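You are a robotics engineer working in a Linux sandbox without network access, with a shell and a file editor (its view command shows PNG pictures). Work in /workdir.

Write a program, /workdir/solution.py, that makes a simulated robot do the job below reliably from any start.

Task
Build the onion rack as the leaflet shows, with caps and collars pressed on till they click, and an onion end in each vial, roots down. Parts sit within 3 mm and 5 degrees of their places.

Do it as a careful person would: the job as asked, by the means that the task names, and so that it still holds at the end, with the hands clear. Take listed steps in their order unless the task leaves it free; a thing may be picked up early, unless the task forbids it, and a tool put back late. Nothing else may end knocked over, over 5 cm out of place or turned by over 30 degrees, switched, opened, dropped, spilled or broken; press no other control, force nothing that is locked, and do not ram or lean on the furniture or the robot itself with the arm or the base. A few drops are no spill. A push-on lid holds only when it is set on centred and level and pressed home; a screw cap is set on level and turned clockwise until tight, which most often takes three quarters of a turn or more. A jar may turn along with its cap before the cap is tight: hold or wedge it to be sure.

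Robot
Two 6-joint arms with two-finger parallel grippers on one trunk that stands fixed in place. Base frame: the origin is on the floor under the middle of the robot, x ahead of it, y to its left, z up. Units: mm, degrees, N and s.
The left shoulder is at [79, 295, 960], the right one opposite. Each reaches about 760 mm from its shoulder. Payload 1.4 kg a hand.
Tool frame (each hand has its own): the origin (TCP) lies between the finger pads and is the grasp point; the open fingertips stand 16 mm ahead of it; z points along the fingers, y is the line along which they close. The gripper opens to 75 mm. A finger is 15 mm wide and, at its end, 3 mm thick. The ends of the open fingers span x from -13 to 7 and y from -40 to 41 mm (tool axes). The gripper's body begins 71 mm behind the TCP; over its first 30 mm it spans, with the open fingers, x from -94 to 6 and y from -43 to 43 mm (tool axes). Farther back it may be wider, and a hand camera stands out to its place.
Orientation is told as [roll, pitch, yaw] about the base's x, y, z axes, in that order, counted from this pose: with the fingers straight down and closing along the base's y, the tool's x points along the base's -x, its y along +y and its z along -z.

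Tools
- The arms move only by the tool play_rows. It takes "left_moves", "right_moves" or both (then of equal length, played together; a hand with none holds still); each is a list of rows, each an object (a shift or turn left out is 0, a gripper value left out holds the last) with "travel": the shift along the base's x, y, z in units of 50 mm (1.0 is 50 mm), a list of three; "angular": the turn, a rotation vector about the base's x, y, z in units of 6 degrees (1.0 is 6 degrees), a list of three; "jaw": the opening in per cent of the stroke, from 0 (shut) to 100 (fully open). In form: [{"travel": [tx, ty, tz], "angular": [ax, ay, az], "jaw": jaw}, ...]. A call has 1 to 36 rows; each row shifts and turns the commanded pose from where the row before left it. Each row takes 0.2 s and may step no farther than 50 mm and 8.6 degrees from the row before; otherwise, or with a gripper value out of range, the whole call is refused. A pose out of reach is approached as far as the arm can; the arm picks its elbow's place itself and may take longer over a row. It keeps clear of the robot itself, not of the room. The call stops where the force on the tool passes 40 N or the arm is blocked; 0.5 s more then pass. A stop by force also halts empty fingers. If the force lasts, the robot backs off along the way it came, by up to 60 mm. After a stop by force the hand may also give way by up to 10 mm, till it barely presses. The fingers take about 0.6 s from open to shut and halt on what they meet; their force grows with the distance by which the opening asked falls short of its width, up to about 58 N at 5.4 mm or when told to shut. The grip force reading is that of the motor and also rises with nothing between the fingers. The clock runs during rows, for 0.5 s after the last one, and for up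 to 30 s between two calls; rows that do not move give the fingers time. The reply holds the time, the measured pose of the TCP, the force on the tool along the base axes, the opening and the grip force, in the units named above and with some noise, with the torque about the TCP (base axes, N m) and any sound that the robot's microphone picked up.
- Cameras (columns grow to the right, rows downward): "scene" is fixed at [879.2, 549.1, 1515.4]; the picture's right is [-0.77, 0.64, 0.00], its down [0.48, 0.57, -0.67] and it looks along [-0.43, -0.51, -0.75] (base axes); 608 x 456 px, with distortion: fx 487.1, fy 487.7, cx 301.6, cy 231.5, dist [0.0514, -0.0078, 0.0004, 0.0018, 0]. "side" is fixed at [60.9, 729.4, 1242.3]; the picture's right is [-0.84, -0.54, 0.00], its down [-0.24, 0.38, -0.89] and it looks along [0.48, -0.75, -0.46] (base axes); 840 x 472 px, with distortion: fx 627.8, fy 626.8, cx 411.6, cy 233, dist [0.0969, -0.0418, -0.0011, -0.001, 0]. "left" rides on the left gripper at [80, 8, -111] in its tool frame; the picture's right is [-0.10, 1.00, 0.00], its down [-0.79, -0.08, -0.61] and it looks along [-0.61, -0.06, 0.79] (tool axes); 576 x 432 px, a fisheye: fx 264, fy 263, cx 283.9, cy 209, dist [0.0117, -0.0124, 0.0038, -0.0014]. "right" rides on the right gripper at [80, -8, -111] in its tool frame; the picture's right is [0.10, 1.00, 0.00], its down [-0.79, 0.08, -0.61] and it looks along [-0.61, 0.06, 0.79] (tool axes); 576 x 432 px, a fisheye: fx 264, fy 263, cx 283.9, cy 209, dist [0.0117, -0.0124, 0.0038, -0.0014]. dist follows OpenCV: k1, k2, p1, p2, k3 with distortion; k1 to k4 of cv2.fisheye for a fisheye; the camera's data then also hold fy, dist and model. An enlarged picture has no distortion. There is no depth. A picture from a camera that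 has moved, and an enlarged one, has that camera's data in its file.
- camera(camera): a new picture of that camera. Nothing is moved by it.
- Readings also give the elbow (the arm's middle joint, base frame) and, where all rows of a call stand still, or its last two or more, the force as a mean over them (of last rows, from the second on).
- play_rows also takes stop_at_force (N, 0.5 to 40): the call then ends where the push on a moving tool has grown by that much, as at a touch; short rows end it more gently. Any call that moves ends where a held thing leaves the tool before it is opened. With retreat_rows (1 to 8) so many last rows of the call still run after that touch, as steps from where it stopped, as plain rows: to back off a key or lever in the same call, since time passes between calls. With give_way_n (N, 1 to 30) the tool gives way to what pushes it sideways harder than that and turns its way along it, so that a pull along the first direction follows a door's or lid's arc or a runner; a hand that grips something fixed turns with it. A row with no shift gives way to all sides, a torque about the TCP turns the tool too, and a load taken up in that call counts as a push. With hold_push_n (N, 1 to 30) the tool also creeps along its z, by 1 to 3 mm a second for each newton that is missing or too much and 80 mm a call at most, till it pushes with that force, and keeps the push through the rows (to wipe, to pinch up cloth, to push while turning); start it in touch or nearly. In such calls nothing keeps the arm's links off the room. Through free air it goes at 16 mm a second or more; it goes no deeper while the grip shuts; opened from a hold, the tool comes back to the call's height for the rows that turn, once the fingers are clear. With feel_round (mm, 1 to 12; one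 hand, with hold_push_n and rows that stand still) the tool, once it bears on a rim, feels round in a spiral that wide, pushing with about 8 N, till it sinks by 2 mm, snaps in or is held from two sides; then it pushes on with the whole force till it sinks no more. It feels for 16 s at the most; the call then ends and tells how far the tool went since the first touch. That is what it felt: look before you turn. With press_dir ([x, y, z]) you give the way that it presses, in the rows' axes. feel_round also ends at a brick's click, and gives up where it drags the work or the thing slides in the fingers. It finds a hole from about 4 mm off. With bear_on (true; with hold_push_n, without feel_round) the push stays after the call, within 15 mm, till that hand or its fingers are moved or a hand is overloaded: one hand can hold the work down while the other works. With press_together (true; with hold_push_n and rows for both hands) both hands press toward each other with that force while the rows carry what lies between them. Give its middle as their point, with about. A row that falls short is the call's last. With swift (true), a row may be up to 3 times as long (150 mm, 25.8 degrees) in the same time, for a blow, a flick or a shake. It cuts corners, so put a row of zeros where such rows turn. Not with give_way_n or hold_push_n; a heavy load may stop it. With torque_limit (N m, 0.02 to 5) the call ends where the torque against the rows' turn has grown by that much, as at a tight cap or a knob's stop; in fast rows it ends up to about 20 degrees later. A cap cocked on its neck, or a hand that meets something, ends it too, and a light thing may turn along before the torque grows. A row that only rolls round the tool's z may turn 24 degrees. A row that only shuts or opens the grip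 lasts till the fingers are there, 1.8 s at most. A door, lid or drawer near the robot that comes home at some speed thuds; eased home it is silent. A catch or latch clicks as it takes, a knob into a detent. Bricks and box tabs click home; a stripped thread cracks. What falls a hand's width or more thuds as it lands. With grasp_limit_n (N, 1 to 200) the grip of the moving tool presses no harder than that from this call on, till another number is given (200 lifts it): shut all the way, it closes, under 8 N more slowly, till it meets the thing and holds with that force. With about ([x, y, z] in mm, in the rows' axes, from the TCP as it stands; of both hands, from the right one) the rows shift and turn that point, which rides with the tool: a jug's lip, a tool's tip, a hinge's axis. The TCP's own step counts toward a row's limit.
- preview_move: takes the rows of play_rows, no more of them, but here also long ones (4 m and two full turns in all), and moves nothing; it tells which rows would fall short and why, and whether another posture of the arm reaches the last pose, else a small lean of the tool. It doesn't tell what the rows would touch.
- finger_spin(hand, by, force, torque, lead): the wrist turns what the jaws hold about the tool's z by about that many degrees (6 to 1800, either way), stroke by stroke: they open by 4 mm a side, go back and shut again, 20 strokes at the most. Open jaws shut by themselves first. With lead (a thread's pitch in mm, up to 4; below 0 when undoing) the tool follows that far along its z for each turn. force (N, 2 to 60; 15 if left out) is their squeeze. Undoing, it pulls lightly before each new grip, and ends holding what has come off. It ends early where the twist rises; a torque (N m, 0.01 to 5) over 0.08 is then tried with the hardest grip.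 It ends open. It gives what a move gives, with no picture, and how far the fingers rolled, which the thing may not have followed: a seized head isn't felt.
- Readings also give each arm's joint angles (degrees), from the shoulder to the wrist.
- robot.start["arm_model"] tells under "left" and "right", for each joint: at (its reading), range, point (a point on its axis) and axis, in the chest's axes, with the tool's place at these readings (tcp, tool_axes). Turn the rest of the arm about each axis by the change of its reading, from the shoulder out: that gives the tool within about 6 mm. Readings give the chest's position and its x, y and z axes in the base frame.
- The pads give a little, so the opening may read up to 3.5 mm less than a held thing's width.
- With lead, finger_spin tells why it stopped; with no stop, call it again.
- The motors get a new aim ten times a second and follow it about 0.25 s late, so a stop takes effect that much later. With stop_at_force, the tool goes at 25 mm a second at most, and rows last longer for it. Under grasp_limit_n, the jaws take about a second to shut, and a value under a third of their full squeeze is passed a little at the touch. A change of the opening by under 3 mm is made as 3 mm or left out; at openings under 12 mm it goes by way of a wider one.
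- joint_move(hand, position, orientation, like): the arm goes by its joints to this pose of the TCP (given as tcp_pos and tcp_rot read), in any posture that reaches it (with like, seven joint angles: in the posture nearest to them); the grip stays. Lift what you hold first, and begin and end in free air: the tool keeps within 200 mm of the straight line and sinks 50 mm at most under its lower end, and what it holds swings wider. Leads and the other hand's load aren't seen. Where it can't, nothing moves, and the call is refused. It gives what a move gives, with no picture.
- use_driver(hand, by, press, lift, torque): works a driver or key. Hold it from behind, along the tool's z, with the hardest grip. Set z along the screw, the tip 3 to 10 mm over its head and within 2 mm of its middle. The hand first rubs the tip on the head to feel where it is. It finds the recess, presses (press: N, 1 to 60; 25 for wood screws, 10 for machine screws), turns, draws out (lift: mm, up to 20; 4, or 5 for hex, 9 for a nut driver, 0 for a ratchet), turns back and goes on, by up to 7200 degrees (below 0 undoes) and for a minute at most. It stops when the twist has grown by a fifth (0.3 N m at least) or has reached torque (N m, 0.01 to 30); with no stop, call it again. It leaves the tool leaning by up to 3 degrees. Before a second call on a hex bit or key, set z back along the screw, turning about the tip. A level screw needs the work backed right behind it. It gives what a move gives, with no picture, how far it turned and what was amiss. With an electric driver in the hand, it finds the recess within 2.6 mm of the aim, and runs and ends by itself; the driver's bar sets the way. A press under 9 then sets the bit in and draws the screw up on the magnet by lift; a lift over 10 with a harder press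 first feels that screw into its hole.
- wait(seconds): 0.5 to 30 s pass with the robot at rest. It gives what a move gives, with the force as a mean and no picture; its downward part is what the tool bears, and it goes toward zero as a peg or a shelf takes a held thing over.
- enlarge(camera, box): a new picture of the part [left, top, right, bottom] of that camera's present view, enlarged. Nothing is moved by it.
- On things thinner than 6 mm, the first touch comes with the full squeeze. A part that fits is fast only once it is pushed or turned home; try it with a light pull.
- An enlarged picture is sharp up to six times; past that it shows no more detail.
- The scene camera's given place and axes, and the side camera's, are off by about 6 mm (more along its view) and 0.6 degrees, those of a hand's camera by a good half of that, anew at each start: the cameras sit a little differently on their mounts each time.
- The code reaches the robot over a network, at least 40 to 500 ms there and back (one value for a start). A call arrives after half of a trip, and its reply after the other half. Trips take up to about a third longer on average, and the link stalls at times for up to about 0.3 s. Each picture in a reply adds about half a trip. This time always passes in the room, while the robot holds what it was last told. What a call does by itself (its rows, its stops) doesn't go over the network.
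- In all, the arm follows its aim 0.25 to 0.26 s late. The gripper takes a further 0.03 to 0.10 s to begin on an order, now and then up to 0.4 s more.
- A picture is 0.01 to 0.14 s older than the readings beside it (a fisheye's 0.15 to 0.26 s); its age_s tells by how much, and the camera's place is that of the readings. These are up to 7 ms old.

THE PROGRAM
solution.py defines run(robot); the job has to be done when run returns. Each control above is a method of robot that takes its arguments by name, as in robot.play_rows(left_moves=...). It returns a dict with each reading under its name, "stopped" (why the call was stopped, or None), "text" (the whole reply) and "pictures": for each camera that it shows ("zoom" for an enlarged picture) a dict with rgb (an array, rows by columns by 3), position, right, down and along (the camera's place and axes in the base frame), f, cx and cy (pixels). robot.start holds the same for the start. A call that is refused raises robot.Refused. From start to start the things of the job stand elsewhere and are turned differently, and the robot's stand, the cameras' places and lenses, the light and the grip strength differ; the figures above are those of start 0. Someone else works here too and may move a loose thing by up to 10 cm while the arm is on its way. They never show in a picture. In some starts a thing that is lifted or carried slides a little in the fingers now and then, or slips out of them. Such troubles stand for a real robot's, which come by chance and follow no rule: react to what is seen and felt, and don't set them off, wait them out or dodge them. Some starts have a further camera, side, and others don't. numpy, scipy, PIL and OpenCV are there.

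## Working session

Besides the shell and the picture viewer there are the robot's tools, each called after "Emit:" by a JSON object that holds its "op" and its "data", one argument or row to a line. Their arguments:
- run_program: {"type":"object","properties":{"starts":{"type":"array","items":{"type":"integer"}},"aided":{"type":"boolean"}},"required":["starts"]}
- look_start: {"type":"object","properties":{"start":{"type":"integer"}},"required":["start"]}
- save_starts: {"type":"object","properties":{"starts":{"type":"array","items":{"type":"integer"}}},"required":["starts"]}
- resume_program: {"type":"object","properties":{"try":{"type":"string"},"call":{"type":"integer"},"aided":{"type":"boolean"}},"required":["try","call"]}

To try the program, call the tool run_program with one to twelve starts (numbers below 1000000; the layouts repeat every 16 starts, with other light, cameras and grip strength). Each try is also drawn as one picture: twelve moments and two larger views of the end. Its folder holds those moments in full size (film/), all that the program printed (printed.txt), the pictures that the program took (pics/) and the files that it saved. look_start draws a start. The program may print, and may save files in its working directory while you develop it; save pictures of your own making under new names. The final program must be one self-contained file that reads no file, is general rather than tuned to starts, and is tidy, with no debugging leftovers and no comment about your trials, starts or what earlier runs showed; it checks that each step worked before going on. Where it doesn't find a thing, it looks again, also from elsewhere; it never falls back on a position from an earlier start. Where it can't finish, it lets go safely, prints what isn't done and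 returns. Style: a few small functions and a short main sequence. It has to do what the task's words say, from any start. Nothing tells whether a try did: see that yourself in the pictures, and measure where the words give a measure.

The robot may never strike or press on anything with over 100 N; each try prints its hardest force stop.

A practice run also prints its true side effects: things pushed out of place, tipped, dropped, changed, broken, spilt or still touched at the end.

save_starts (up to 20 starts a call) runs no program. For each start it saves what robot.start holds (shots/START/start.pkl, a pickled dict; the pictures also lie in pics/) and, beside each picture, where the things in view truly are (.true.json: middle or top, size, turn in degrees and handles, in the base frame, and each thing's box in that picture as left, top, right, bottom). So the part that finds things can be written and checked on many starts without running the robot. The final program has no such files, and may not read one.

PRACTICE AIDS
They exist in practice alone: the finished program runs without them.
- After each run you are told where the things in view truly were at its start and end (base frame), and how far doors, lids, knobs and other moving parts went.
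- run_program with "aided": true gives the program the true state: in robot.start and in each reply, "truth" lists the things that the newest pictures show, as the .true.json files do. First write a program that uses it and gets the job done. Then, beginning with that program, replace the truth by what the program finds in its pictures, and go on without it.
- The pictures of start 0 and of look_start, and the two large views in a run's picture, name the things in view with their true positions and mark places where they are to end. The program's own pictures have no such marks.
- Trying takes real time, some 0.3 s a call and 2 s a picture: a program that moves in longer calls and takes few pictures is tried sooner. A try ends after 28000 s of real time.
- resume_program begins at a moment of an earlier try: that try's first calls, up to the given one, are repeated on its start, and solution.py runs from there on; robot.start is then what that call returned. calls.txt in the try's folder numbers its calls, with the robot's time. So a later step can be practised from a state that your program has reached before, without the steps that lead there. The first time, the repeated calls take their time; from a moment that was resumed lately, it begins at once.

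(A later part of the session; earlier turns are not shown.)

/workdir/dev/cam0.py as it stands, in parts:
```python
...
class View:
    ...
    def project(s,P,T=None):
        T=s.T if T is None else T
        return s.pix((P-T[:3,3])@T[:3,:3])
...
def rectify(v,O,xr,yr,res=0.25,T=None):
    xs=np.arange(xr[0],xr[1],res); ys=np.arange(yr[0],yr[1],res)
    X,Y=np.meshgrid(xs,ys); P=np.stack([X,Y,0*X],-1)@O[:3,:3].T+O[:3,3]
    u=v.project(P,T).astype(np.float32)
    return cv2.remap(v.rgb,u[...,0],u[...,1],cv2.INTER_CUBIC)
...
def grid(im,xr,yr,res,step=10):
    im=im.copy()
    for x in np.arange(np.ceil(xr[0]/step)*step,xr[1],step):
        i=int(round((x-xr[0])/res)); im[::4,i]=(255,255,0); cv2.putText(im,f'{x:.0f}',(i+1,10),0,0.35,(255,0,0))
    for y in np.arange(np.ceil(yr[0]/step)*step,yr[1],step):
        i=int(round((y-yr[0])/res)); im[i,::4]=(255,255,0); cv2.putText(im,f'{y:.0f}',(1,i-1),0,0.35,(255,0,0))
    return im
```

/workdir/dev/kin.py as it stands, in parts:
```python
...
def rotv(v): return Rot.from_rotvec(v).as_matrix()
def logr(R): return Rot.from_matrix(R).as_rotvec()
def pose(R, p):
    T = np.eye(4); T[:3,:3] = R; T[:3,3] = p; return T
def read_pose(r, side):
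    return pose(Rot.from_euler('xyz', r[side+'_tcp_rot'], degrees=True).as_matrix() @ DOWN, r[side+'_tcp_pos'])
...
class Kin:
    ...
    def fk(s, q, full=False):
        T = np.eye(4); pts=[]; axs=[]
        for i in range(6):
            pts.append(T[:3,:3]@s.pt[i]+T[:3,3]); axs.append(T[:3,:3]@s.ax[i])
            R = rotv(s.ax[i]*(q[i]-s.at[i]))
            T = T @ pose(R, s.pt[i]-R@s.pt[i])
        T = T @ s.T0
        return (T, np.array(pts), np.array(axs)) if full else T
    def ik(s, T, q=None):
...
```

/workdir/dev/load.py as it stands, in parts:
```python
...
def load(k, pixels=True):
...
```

View /workdir/pics/a.png

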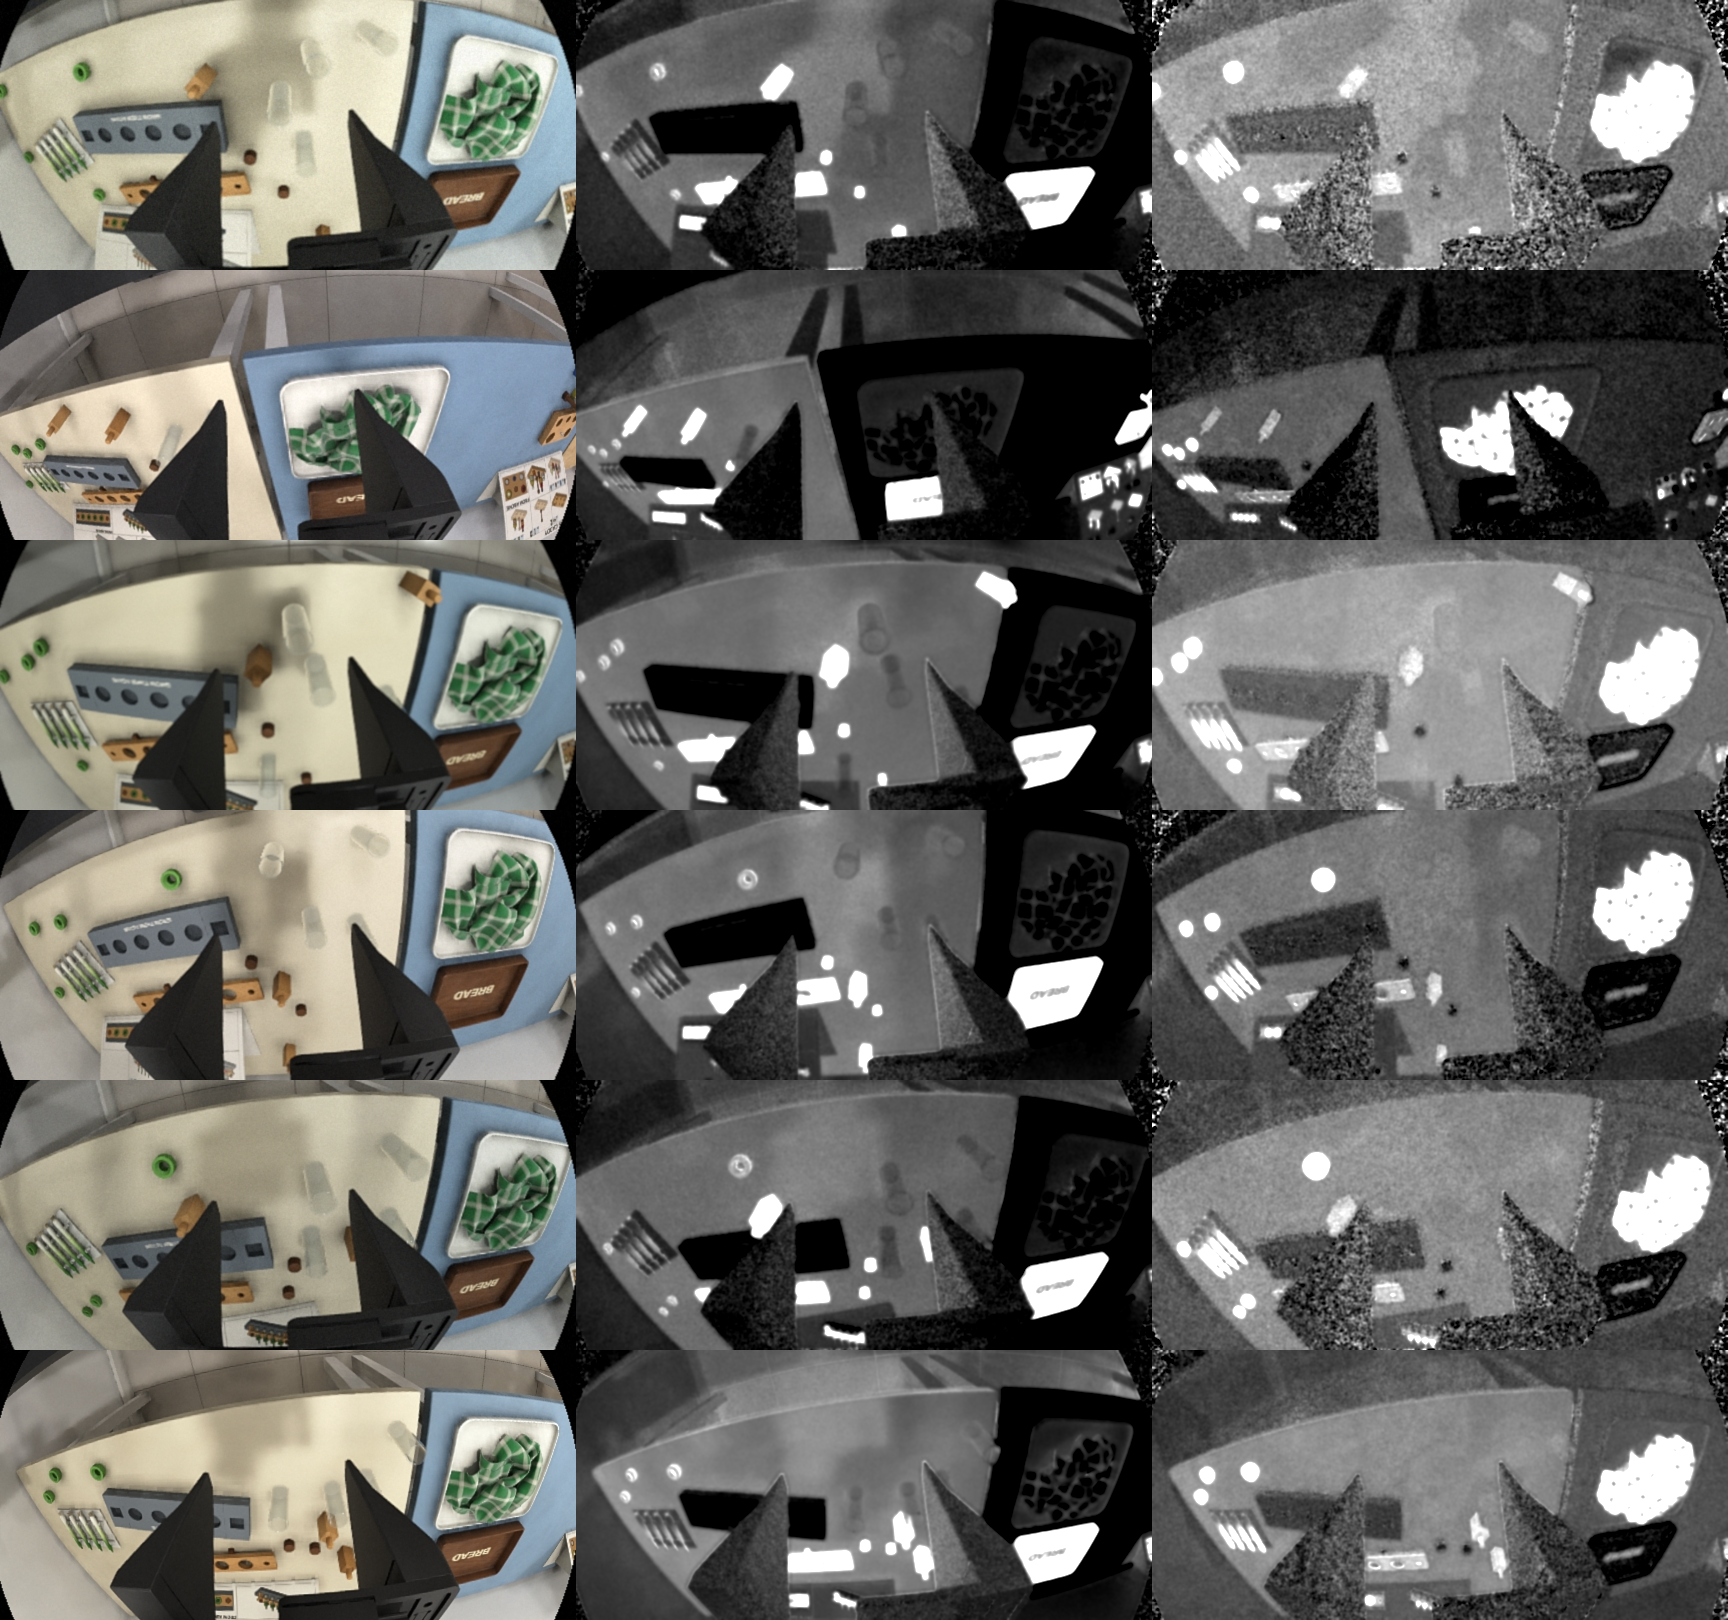

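```bash
cd /workdir/dev; python3 - <<'E'
import pickle
from fit0 import *
np.set_printoptions(precision=2,suppress=True,linewidth=160)
for key in('004_start0','004_start4'):
  st,res=pickle.load(open(f'cal_{key}.pkl','rb'))
  for side in('left','right'):
    K=Kin(st,side); D=[d for d in res if d['side']==side]; prev=read_pose(st,side); E=[];S=[]
    for d in D:
        qr,_=K.ik(d['rd'],np.radians(d['q'])); qc,_=K.ik(d['cmd'],qr)
        back=pose(rotv(0.1*logr(prev[:3,:3]@d['cmd'][:3,:3].T))@d['cmd'][:3,:3],d['cmd'][:3,3]*.9+prev[:3,3]*.1)
        S.append(np.sign(qc-K.ik(back,qc)[0])); E.append(np.degrees(qc-qr)); prev=d['cmd']
    E=np.array(E);S=np.array(S)
    p=np.array([np.median(E[S[:,j]>0,j]) for j in range(6)]); m=np.array([np.median(E[S[:,j]<0,j]) for j in range(6)])
    print(key,side,'delta',(p-m)/2,'bias',(p+m)/2,'resid',np.std(E-(p+m)/2-S*(p-m)/2,axis=0))
# fingertips in the start pictures
P=[]
for i in range(16):
    s=pickle.load(open(f'../shots/{i}/start.pkl','rb'))
    for side in('left','right'):
        v=View(s['pictures'][side]); M=np.linalg.inv(read_pose(s,side))@v.T
        if i<2: print(side,M[:3,3],M[:3,:3].T.round(3).tolist(),s[side+'_finger_gap'],v.f,v.c,v.k)
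    m=s['arm_model']['left']; K=Kin(s,'left')
    if i<3:
        T,pts,axs=K.fk(np.radians([0,0,90,0,90,0]),True); print(pts.round(1).tolist(),axs.round(3).tolist(),T.round(3).tolist())
        K=Kin(s,'right');T,pts,axs=K.fk(np.radians([0,0,90,0,90,0]),True); print(pts.round(1).tolist(),axs.round(3).tolist(),T.round(3).tolist())
E
```

```text
004_start0 left delta [0.26 0.8  0.48 0.22 0.55 0.4 ] bias [-0.09 -0.33  0.09  0.08 -0.02 -0.03] resid [0.09 0.31 0.42 0.41 0.16 0.16]
004_start0 right delta [0.2  0.79 0.52 0.38 0.47 0.41] bias [-0.05 -0.16  0.17  0.03 -0.08  0.  ] resid [0.11 0.42 0.59 0.4  0.13 0.22]
004_start4 left delta [0.16 0.68 0.68 0.59 0.42 0.4 ] bias [ 0.18 -0.1   0.03 -0.04 -0.06  0.06] resid [0.14 0.47 0.34 0.4  0.26 0.17]
004_start4 right delta [0.17 0.78 0.56 0.41 0.36 0.36] bias [ 0.32 -0.1  -0.15  0.    0.11  0.18] resid [1.78 3.18 5.46 4.44 1.61 4.71]
left [  80.2     8.65 -110.3 ] [[-0.098, 0.995, 0.002], [-0.787, -0.077, -0.612], [-0.608, -0.061, 0.791]] 75.1 264.0 [283.9 209. ] [ 0.01 -0.01  0.   -0.  ]
right [  80.34   -7.1  -110.22] [[0.098, 0.995, 0.001], [-0.787, 0.078, -0.612], [-0.609, 0.059, 0.791]] 75.1 264.0 [283.9 209. ] [ 0.01 -0.01  0.   -0.  ]
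[[60.3, 300.1, 919.1], [80.3, 300.1, 960.0], [80.3, 300.1, 1224.0], [325.3, 300.1, 1284.0], [399.4, 300.1, 1323.5], [434.6, 300.1, 1284.0]] [[0.0, 0.0, -1.0], [-0.0, 1.0, 0.0], [-0.0, 1.0, -0.0], [-0.0, 1.0, 0.0], [0.0, 0.0, 1.0], [-1.0, -0.0, 0.0]] [[-0.0, -0.0, 1.0, 565.673], [-0.0, 1.0, 0.0, 300.134], [-1.0, -0.0, -0.0, 1240.028], [0.0, 0.0, 0.0, 1.0]]
[[60.3, -299.9, 919.1], [80.3, -299.9, 960.0], [80.3, -299.9, 1224.0], [325.3, -299.9, 1284.0], [399.2, -299.9, 1323.4], [434.5, -299.9, 1283.9]] [[0.0, 0.0, 1.0], [-0.0, 1.0, 0.0], [-0.0, 1.0, 0.0], [-0.0, 1.0, 0.0], [-0.0, -0.0, -1.0], [1.0, -0.0, -0.0]] [[-0.0, 0.0, 1.0, 565.544], [-0.0, 1.0, -0.0, -299.867], [-1.0, -0.0, -0.0, 1239.972], [0.0, 0.0, 0.0, 1.0]]
left [  80.22    7.41 -110.28] [[-0.097, 0.995, -0.001], [-0.788, -0.078, -0.611], [-0.608, -0.059, 0.791]] 74.9 264.0 [283.9 209. ] [ 0.01 -0.01  0.   -0.  ]
right [  80.41   -8.76 -110.41] [[0.098, 0.995, -0.002], [-0.786, 0.077, -0.613], [-0.61, 0.062, 0.79]] 74.9 264.0 [283.9 209. ] [ 0.01 -0.01  0.   -0.  ]
[[60.0, 299.9, 919.0], [80.0, 299.8, 959.9], [80.1, 299.9, 1223.9], [325.0, 299.8, 1283.9], [399.0, 299.9, 1323.4], [434.3, 299.9, 1283.9]] [[0.0, 0.0, -1.0], [0.0, 1.0, 0.0], [0.0, 1.0, -0.0], [0.0, 1.0, 0.0], [0.0, -0.0, 1.0], [-1.0, 0.0, 0.0]] [[-0.0, 0.0, 1.0, 565.331], [0.0, 1.0, -0.0, 299.858], [-1.0, 0.0, -0.0, 1239.914], [0.0, 0.0, 0.0, 1.0]]
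[[60.0, -300.1, 919.0], [80.0, -300.1, 959.9], [80.0, -300.1, 1223.9], [325.0, -300.1, 1283.9], [399.0, -300.0, 1323.4], [434.3, -300.1, 1283.9]] [[0.0, 0.0, 1.0], [-0.0, 1.0, 0.0], [-0.0, 1.0, 0.0], [-0.0, 1.0, 0.0], [0.0, 0.0, -1.0], [1.0, 0.0, 0.0]] [[0.0, -0.0, 1.0, 565.324], [-0.0, 1.0, 0.0, -300.031], [-1.0, -0.0, 0.0, 1239.907], [0.0, 0.0, 0.0, 1.0]]
[[60.1, 299.9, 919.0], [80.1, 299.9, 959.9], [80.1, 299.9, 1223.9], [325.1, 299.9, 1283.9], [399.1, 300.0, 1323.3], [434.4, 299.9, 1283.8]] [[0.0, 0.0, -1.0], [-0.0, 1.0, 0.0], [-0.0, 1.0, 0.0], [-0.0, 1.0, -0.0], [0.0, 0.0, 1.0], [-1.0, 0.0, 0.0]] [[-0.0, 0.0, 1.0, 565.423], [-0.0, 1.0, -0.0, 299.943], [-1.0, -0.0, -0.0, 1239.855], [0.0, 0.0, 0.0, 1.0]]
[[60.1, -300.1, 919.0], [80.1, -300.1, 959.9], [80.1, -300.1, 1223.9], [325.1, -300.1, 1283.9], [399.1, -300.1, 1323.4], [434.4, -300.1, 1283.9]] [[0.0, 0.0, 1.0], [-0.0, 1.0, 0.0], [-0.0, 1.0, 0.0], [-0.0, 1.0, 0.0], [-0.0, -0.0, -1.0], [1.0, 0.0, -0.0]] [[-0.0, -0.0, 1.0, 565.335], [0.0, 1.0, 0.0, -300.088], [-1.0, 0.0, -0.0, 1239.862], [0.0, 0.0, 0.0, 1.0]]
```

```bash
cd /workdir/dev; python3 - <<'E'
import pickle
from fit0 import *
np.set_printoptions(precision=2,suppress=True,linewidth=160)
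for key in('004_start0','004_start4'):
  st,res=pickle.load(open(f'cal_{key}.pkl','rb'))
  for side in('left','right'):
    K=Kin(st,side); D=[d for d in res if d['side']==side]; E=[];S=[];M=[]
    for d in D:
        qr,_=K.ik(d['rd'],np.radians(d['q'])); qc,_=K.ik(d['cmd'],qr)
        T,pts,axs=K.fk(qr,True)
        F=np.array(d['r'][side+'_ft_force']); Tq=np.array(d['r'][side+'_torque'])
        tau=np.cross(axs,(T[:3,3]-pts)/1000)@F+axs@Tq
        if np.abs(qc-qr).max()>0.05: print('short',d['r']['text'][-400:],d['cmd'][:3,3],d['q'],np.degrees(qc)); continue
        E.append(qr-qc); S.append(tau); M.append((np.linalg.inv(d['rd'])@d['cam0'])[:3,3])
    E=np.array(E);S=np.array(S)
    print(key,side,'K',np.array([np.polyfit(E[:,j],S[:,j],1)[0] for j in range(6)]),'corr',np.array([np.corrcoef(E[:,j],S[:,j])[0,1] for j in range(6)]),'tau',np.abs(S).mean(0),'cam',np.mean(M,0),np.std(M,0))
E
```

```text
004_start0 left K [ 55.02 -39.74 123.58 -32.37  -3.68  16.25] corr [ 0.49 -0.5   0.73 -0.2  -0.28  0.6 ] tau [0.4  0.95 1.92 1.34 0.1  0.15] cam [  80.85    8.29 -110.57] [0.35 0.26 0.25]
004_start0 right K [ 43.57 -28.69  83.88 -48.37   1.49  16.8 ] corr [ 0.41 -0.49  0.51 -0.31  0.08  0.57] tau [0.33 0.8  1.78 1.31 0.11 0.17] cam [  80.37   -7.3  -110.42] [0.36 0.21 0.29]
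004_start4 left K [ 22.38 -35.84 122.96 -86.13  -3.01   0.76] corr [ 0.24 -0.66  0.83 -0.69 -0.18  0.05] tau [0.29 0.58 1.76 1.26 0.11 0.09] cam [  80.97    8.48 -110.38] [0.4  0.32 0.3 ]
short 
right_joint angles: [49.6, 18.9, 0.0, 102.9, 41.0, 115.8, 69.3]
right_elbow: [127.7, -219.1, 1210.0]
right hand out of reach, approached as far as the arm can: row 5 (row 5: the arm would meet the other arm; short by 7.0 mm and 2.0 degrees)
right joints allow a turn about the tool's z of: [40.0, 0.0]
chest position: [0.0, 0.2, 959.8]
chest axes: [[1.0, 0.0, 0.0], [0.0, 1.0, 0.0], [0.0, 0.0, 1.0]] [327.93   5.3  881.85] [ 49.6  18.9 102.9  41.  115.8  69.3] [ 56.15  22.58 101.63  43.6  122.51  82.88]
short p_rot: [2.3, 3.2, 56.4]
right_ft_force: [-7.6, -2.0, -2.5]
right_torque: [0.04, -0.03, -0.06]
right_finger_gap: 75.0
right_grip_force: 0.0
right_joint angles: [19.7, 38.7, 0.0, 59.5, 85.7, 90.1, -36.6]
right_elbow: [234.0, -238.0, 1165.8]
right joints allow a turn about the tool's z of: [160.0, -80.0]
chest position: [0.0, 0.2, 959.8]
chest axes: [[1.0, 0.0, 0.0], [0.0, 1.0, 0.0], [0.0, 0.0, 1.0]] [ 414.58 -174.77  939.87] [ 19.7  38.7  59.5  85.7  90.1 -36.6] [ 22.47  32.04  72.39  75.14  89.61 -28.57]
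short p_rot: [-6.2, -14.0, 70.0]
right_ft_force: [1.1, 0.2, -0.7]
right_torque: [-0.03, 0.03, -0.06]
right_finger_gap: 75.0
right_grip_force: 0.1
right_joint angles: [7.1, 27.7, 0.0, 61.6, 78.7, 80.5, -61.2]
right_elbow: [201.0, -282.1, 1194.1]
right joints allow a turn about the tool's z of: [190.0, -50.0]
chest position: [0.0, 0.2, 959.8]
chest axes: [[1.0, 0.0, 0.0], [0.0, 1.0, 0.0], [0.0, 0.0, 1.0]] [ 457.69 -236.58 1009.83] [  7.1  27.7  61.6  78.7  80.5 -61.2] [  9.08  18.26  76.5   67.11  78.16 -53.06]
short cp_rot: [-1.6, -13.7, 71.9]
right_ft_force: [3.5, -0.4, 0.9]
right_torque: [-0.04, 0.0, 0.03]
right_finger_gap: 75.0
right_grip_force: 0.2
right_joint angles: [12.3, 23.3, 0.0, 93.0, 55.2, 79.0, -58.6]
right_elbow: [181.9, -274.0, 1201.9]
right joints allow a turn about the tool's z of: [180.0, -60.0]
chest position: [0.0, 0.2, 959.8]
chest axes: [[1.0, 0.0, 0.0], [0.0, 1.0, 0.0], [0.0, 0.0, 1.0]] [ 415.06 -197.45  890.93] [ 12.3  23.3  93.   55.2  79.  -58.6] [ 15.26  17.76 103.7   45.08  76.9  -49.04]
short cp_rot: [2.5, 3.8, -0.4]
right_ft_force: [-6.8, -1.8, -1.3]
right_torque: [0.05, -0.06, 0.03]
right_finger_gap: 75.0
right_grip_force: 0.0
right_joint angles: [19.0, 42.6, 0.0, 57.3, 82.8, 86.3, 19.4]
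right_elbow: [248.0, -235.1, 1154.0]
right joints allow a turn about the tool's z of: [100.0, -140.0]
chest position: [0.0, 0.2, 959.8]
chest axes: [[1.0, 0.0, 0.0], [0.0, 1.0, 0.0], [0.0, 0.0, 1.0]] [ 409.57 -121.14  919.77] [19.  42.6 57.3 82.8 86.3 19.4] [23.84 36.97 69.23 73.97 89.96 30.  ]
short tcp_rot: [-3.7, -18.0, 50.9]
right_ft_force: [4.7, 1.4, 0.9]
right_torque: [-0.04, 0.02, -0.05]
right_finger_gap: 75.0
right_grip_force: 0.1
right_joint angles: [9.5, 4.5, 0.0, 100.0, 59.4, 81.1, -39.5]
right_elbow: [99.9, -293.0, 1222.9]
right joints allow a turn about the tool's z of: [170.0, -80.0]
chest position: [0.0, 0.2, 959.8]
chest axes: [[1.0, 0.0, 0.0], [0.0, 1.0, 0.0], [0.0, 0.0, 1.0]] [ 363.77 -223.2   967.56] [  9.5   4.5 100.   59.4  81.1 -39.5] [ 13.35  -3.04 110.78  50.13  81.06 -29.54]
004_start4 right K [ 38.89 -22.29  87.9  -61.74  -1.82   1.36] corr [ 0.58 -0.47  0.64 -0.5  -0.1   0.19] tau [0.24 0.54 1.63 1.11 0.1  0.08] cam [  80.     -7.34 -110.31] [0.31 0.33 0.22]
```

```bash
cd /workdir
cd dev; python3 - <<'E'
from fit0 import *; from load import *
L=load(5); Z=[(View(r['pictures']['zoom']),L[i-2][3] if L[i-1][1]=='note' else None) for i,(n,name,kw,r) in enumerate(L) if name=='enlarge']
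st=L[0][3]; C=np.linalg.inv(read_pose(st,'left'))@View(st['pictures']['left']).T
# mean fingertip position over all starts, from the wide start pictures
import pickle
def tips(v,guess):
    g=cv2.GaussianBlur(v.rgb.astype(np.float32).max(2),(0,0),.6); out=[]
    for u in guess:
        k=4; r=int(v.f*0.06); x0,y0=int(u[0])-r,int(u[1])-r
        w=cv2.resize(g[y0:y0+2*r,x0:x0+2*r],None,fx=k,fy=k,interpolation=cv2.INTER_CUBIC)
        lo,hi=np.percentile(w,[4,70]); m=w<(lo+hi)/2
        lab,n=ndi.label(m); b=np.bincount(lab[-1][lab[-1]>0],minlength=1).argmax(); ys,xs=np.nonzero(lab==b)
        top=ys<ys.min()+k*v.f/264*1.0
        out.append([(xs[top].mean()+.5)/k-.5+x0,ys.min()/k-.5+y0])
    return np.array(out)
from scipy.optimize import least_squares
for side in('left','right'):
  R=[]
  for i in range(16):
    s=pickle.load(open(f'../shots/{i}/start.pkl','rb')); v=View(s['pictures'][side]); Ci=np.linalg.inv(read_pose(s,side))@v.T
    P=np.array([[6,-39,16],[6,39,16.]]); u=tips(v,v.project(P,Ci))
    f=least_squares(lambda x:(v.project(P+x,Ci)-u).ravel(),np.zeros(3)); R.append(np.r_[f.x,np.abs(f.fun).max()])
  R=np.array(R); ok=R[:,3]<1.5; print(side,ok.sum(),R[ok].mean(0).round(2),R[ok].std(0).round(2))
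for k,gap in zip(range(4,9),(74.8,52.8,29.6,14.8)):
    v=Z[k][0]; P=np.array([[6,-gap/2-1.5,16],[6,gap/2+1.5,16.]]); u=tips(v,v.project(P,C))
    f=least_squares(lambda x:(v.project(P+x,C)-u).ravel(),np.zeros(3)); print(gap,f.x.round(2),f.fun.round(1))
    if k==4: d=f.x
Cc=C.copy(); Cc[:3,3]-=d
ims=[]
for k in(8,6):
    O=pose(np.array([[0,1,0],[0,0,-1],[-1,0,0.]]).T,[6,0,0])
    im=rectify(Z[k][0],O,(-50,50),(-25,70),0.125,Cc); ims.append(grid(np.uint8(255*(im/255.)**.5),(-50,50),(-25,70),0.125,5))
top=np.hstack(ims); ims=[]
for k,c,h,w,res in((10,[412,254,740],90,40,.14),(11,[508,300,740],35,22,.06),(13,[419,-3,740],35,24,.06)):
    v=Z[k][0]; dd=np.array(c)-v.T[:3,3]; dd[2]=0; dd/=np.linalg.norm(dd)
    O=pose(np.array([np.cross(dd,[0,0,1]),[0,0,-1],dd]).T,c)
    im=grid(rectify(v,O,(-w,w),(-h-10,12),res),(-w,w),(-h-10,12),res,10); ims.append(im)
Image.fromarray(top).save('../pics/a.png')
E
```

```text
left 12 [ 1.43 -0.34 -1.22  0.16] [3.87 2.61 3.77 0.15]
right 9 [ 2.08 -0.38 -1.77  0.19] [3.45 0.69 2.88 0.11]
74.8 [ 5.92  4.37 -5.33] [ 0.   0.2 -0.  -0.2]
52.8 [ 5.96  4.33 -5.45] [ 0.   0.1 -0.  -0.1]
29.6 [ 6.64  4.36 -6.66] [-0. -0.  0.  0.]
14.8 [ 6.66  4.32 -6.64] [-0. -0.  0.  0.]
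```

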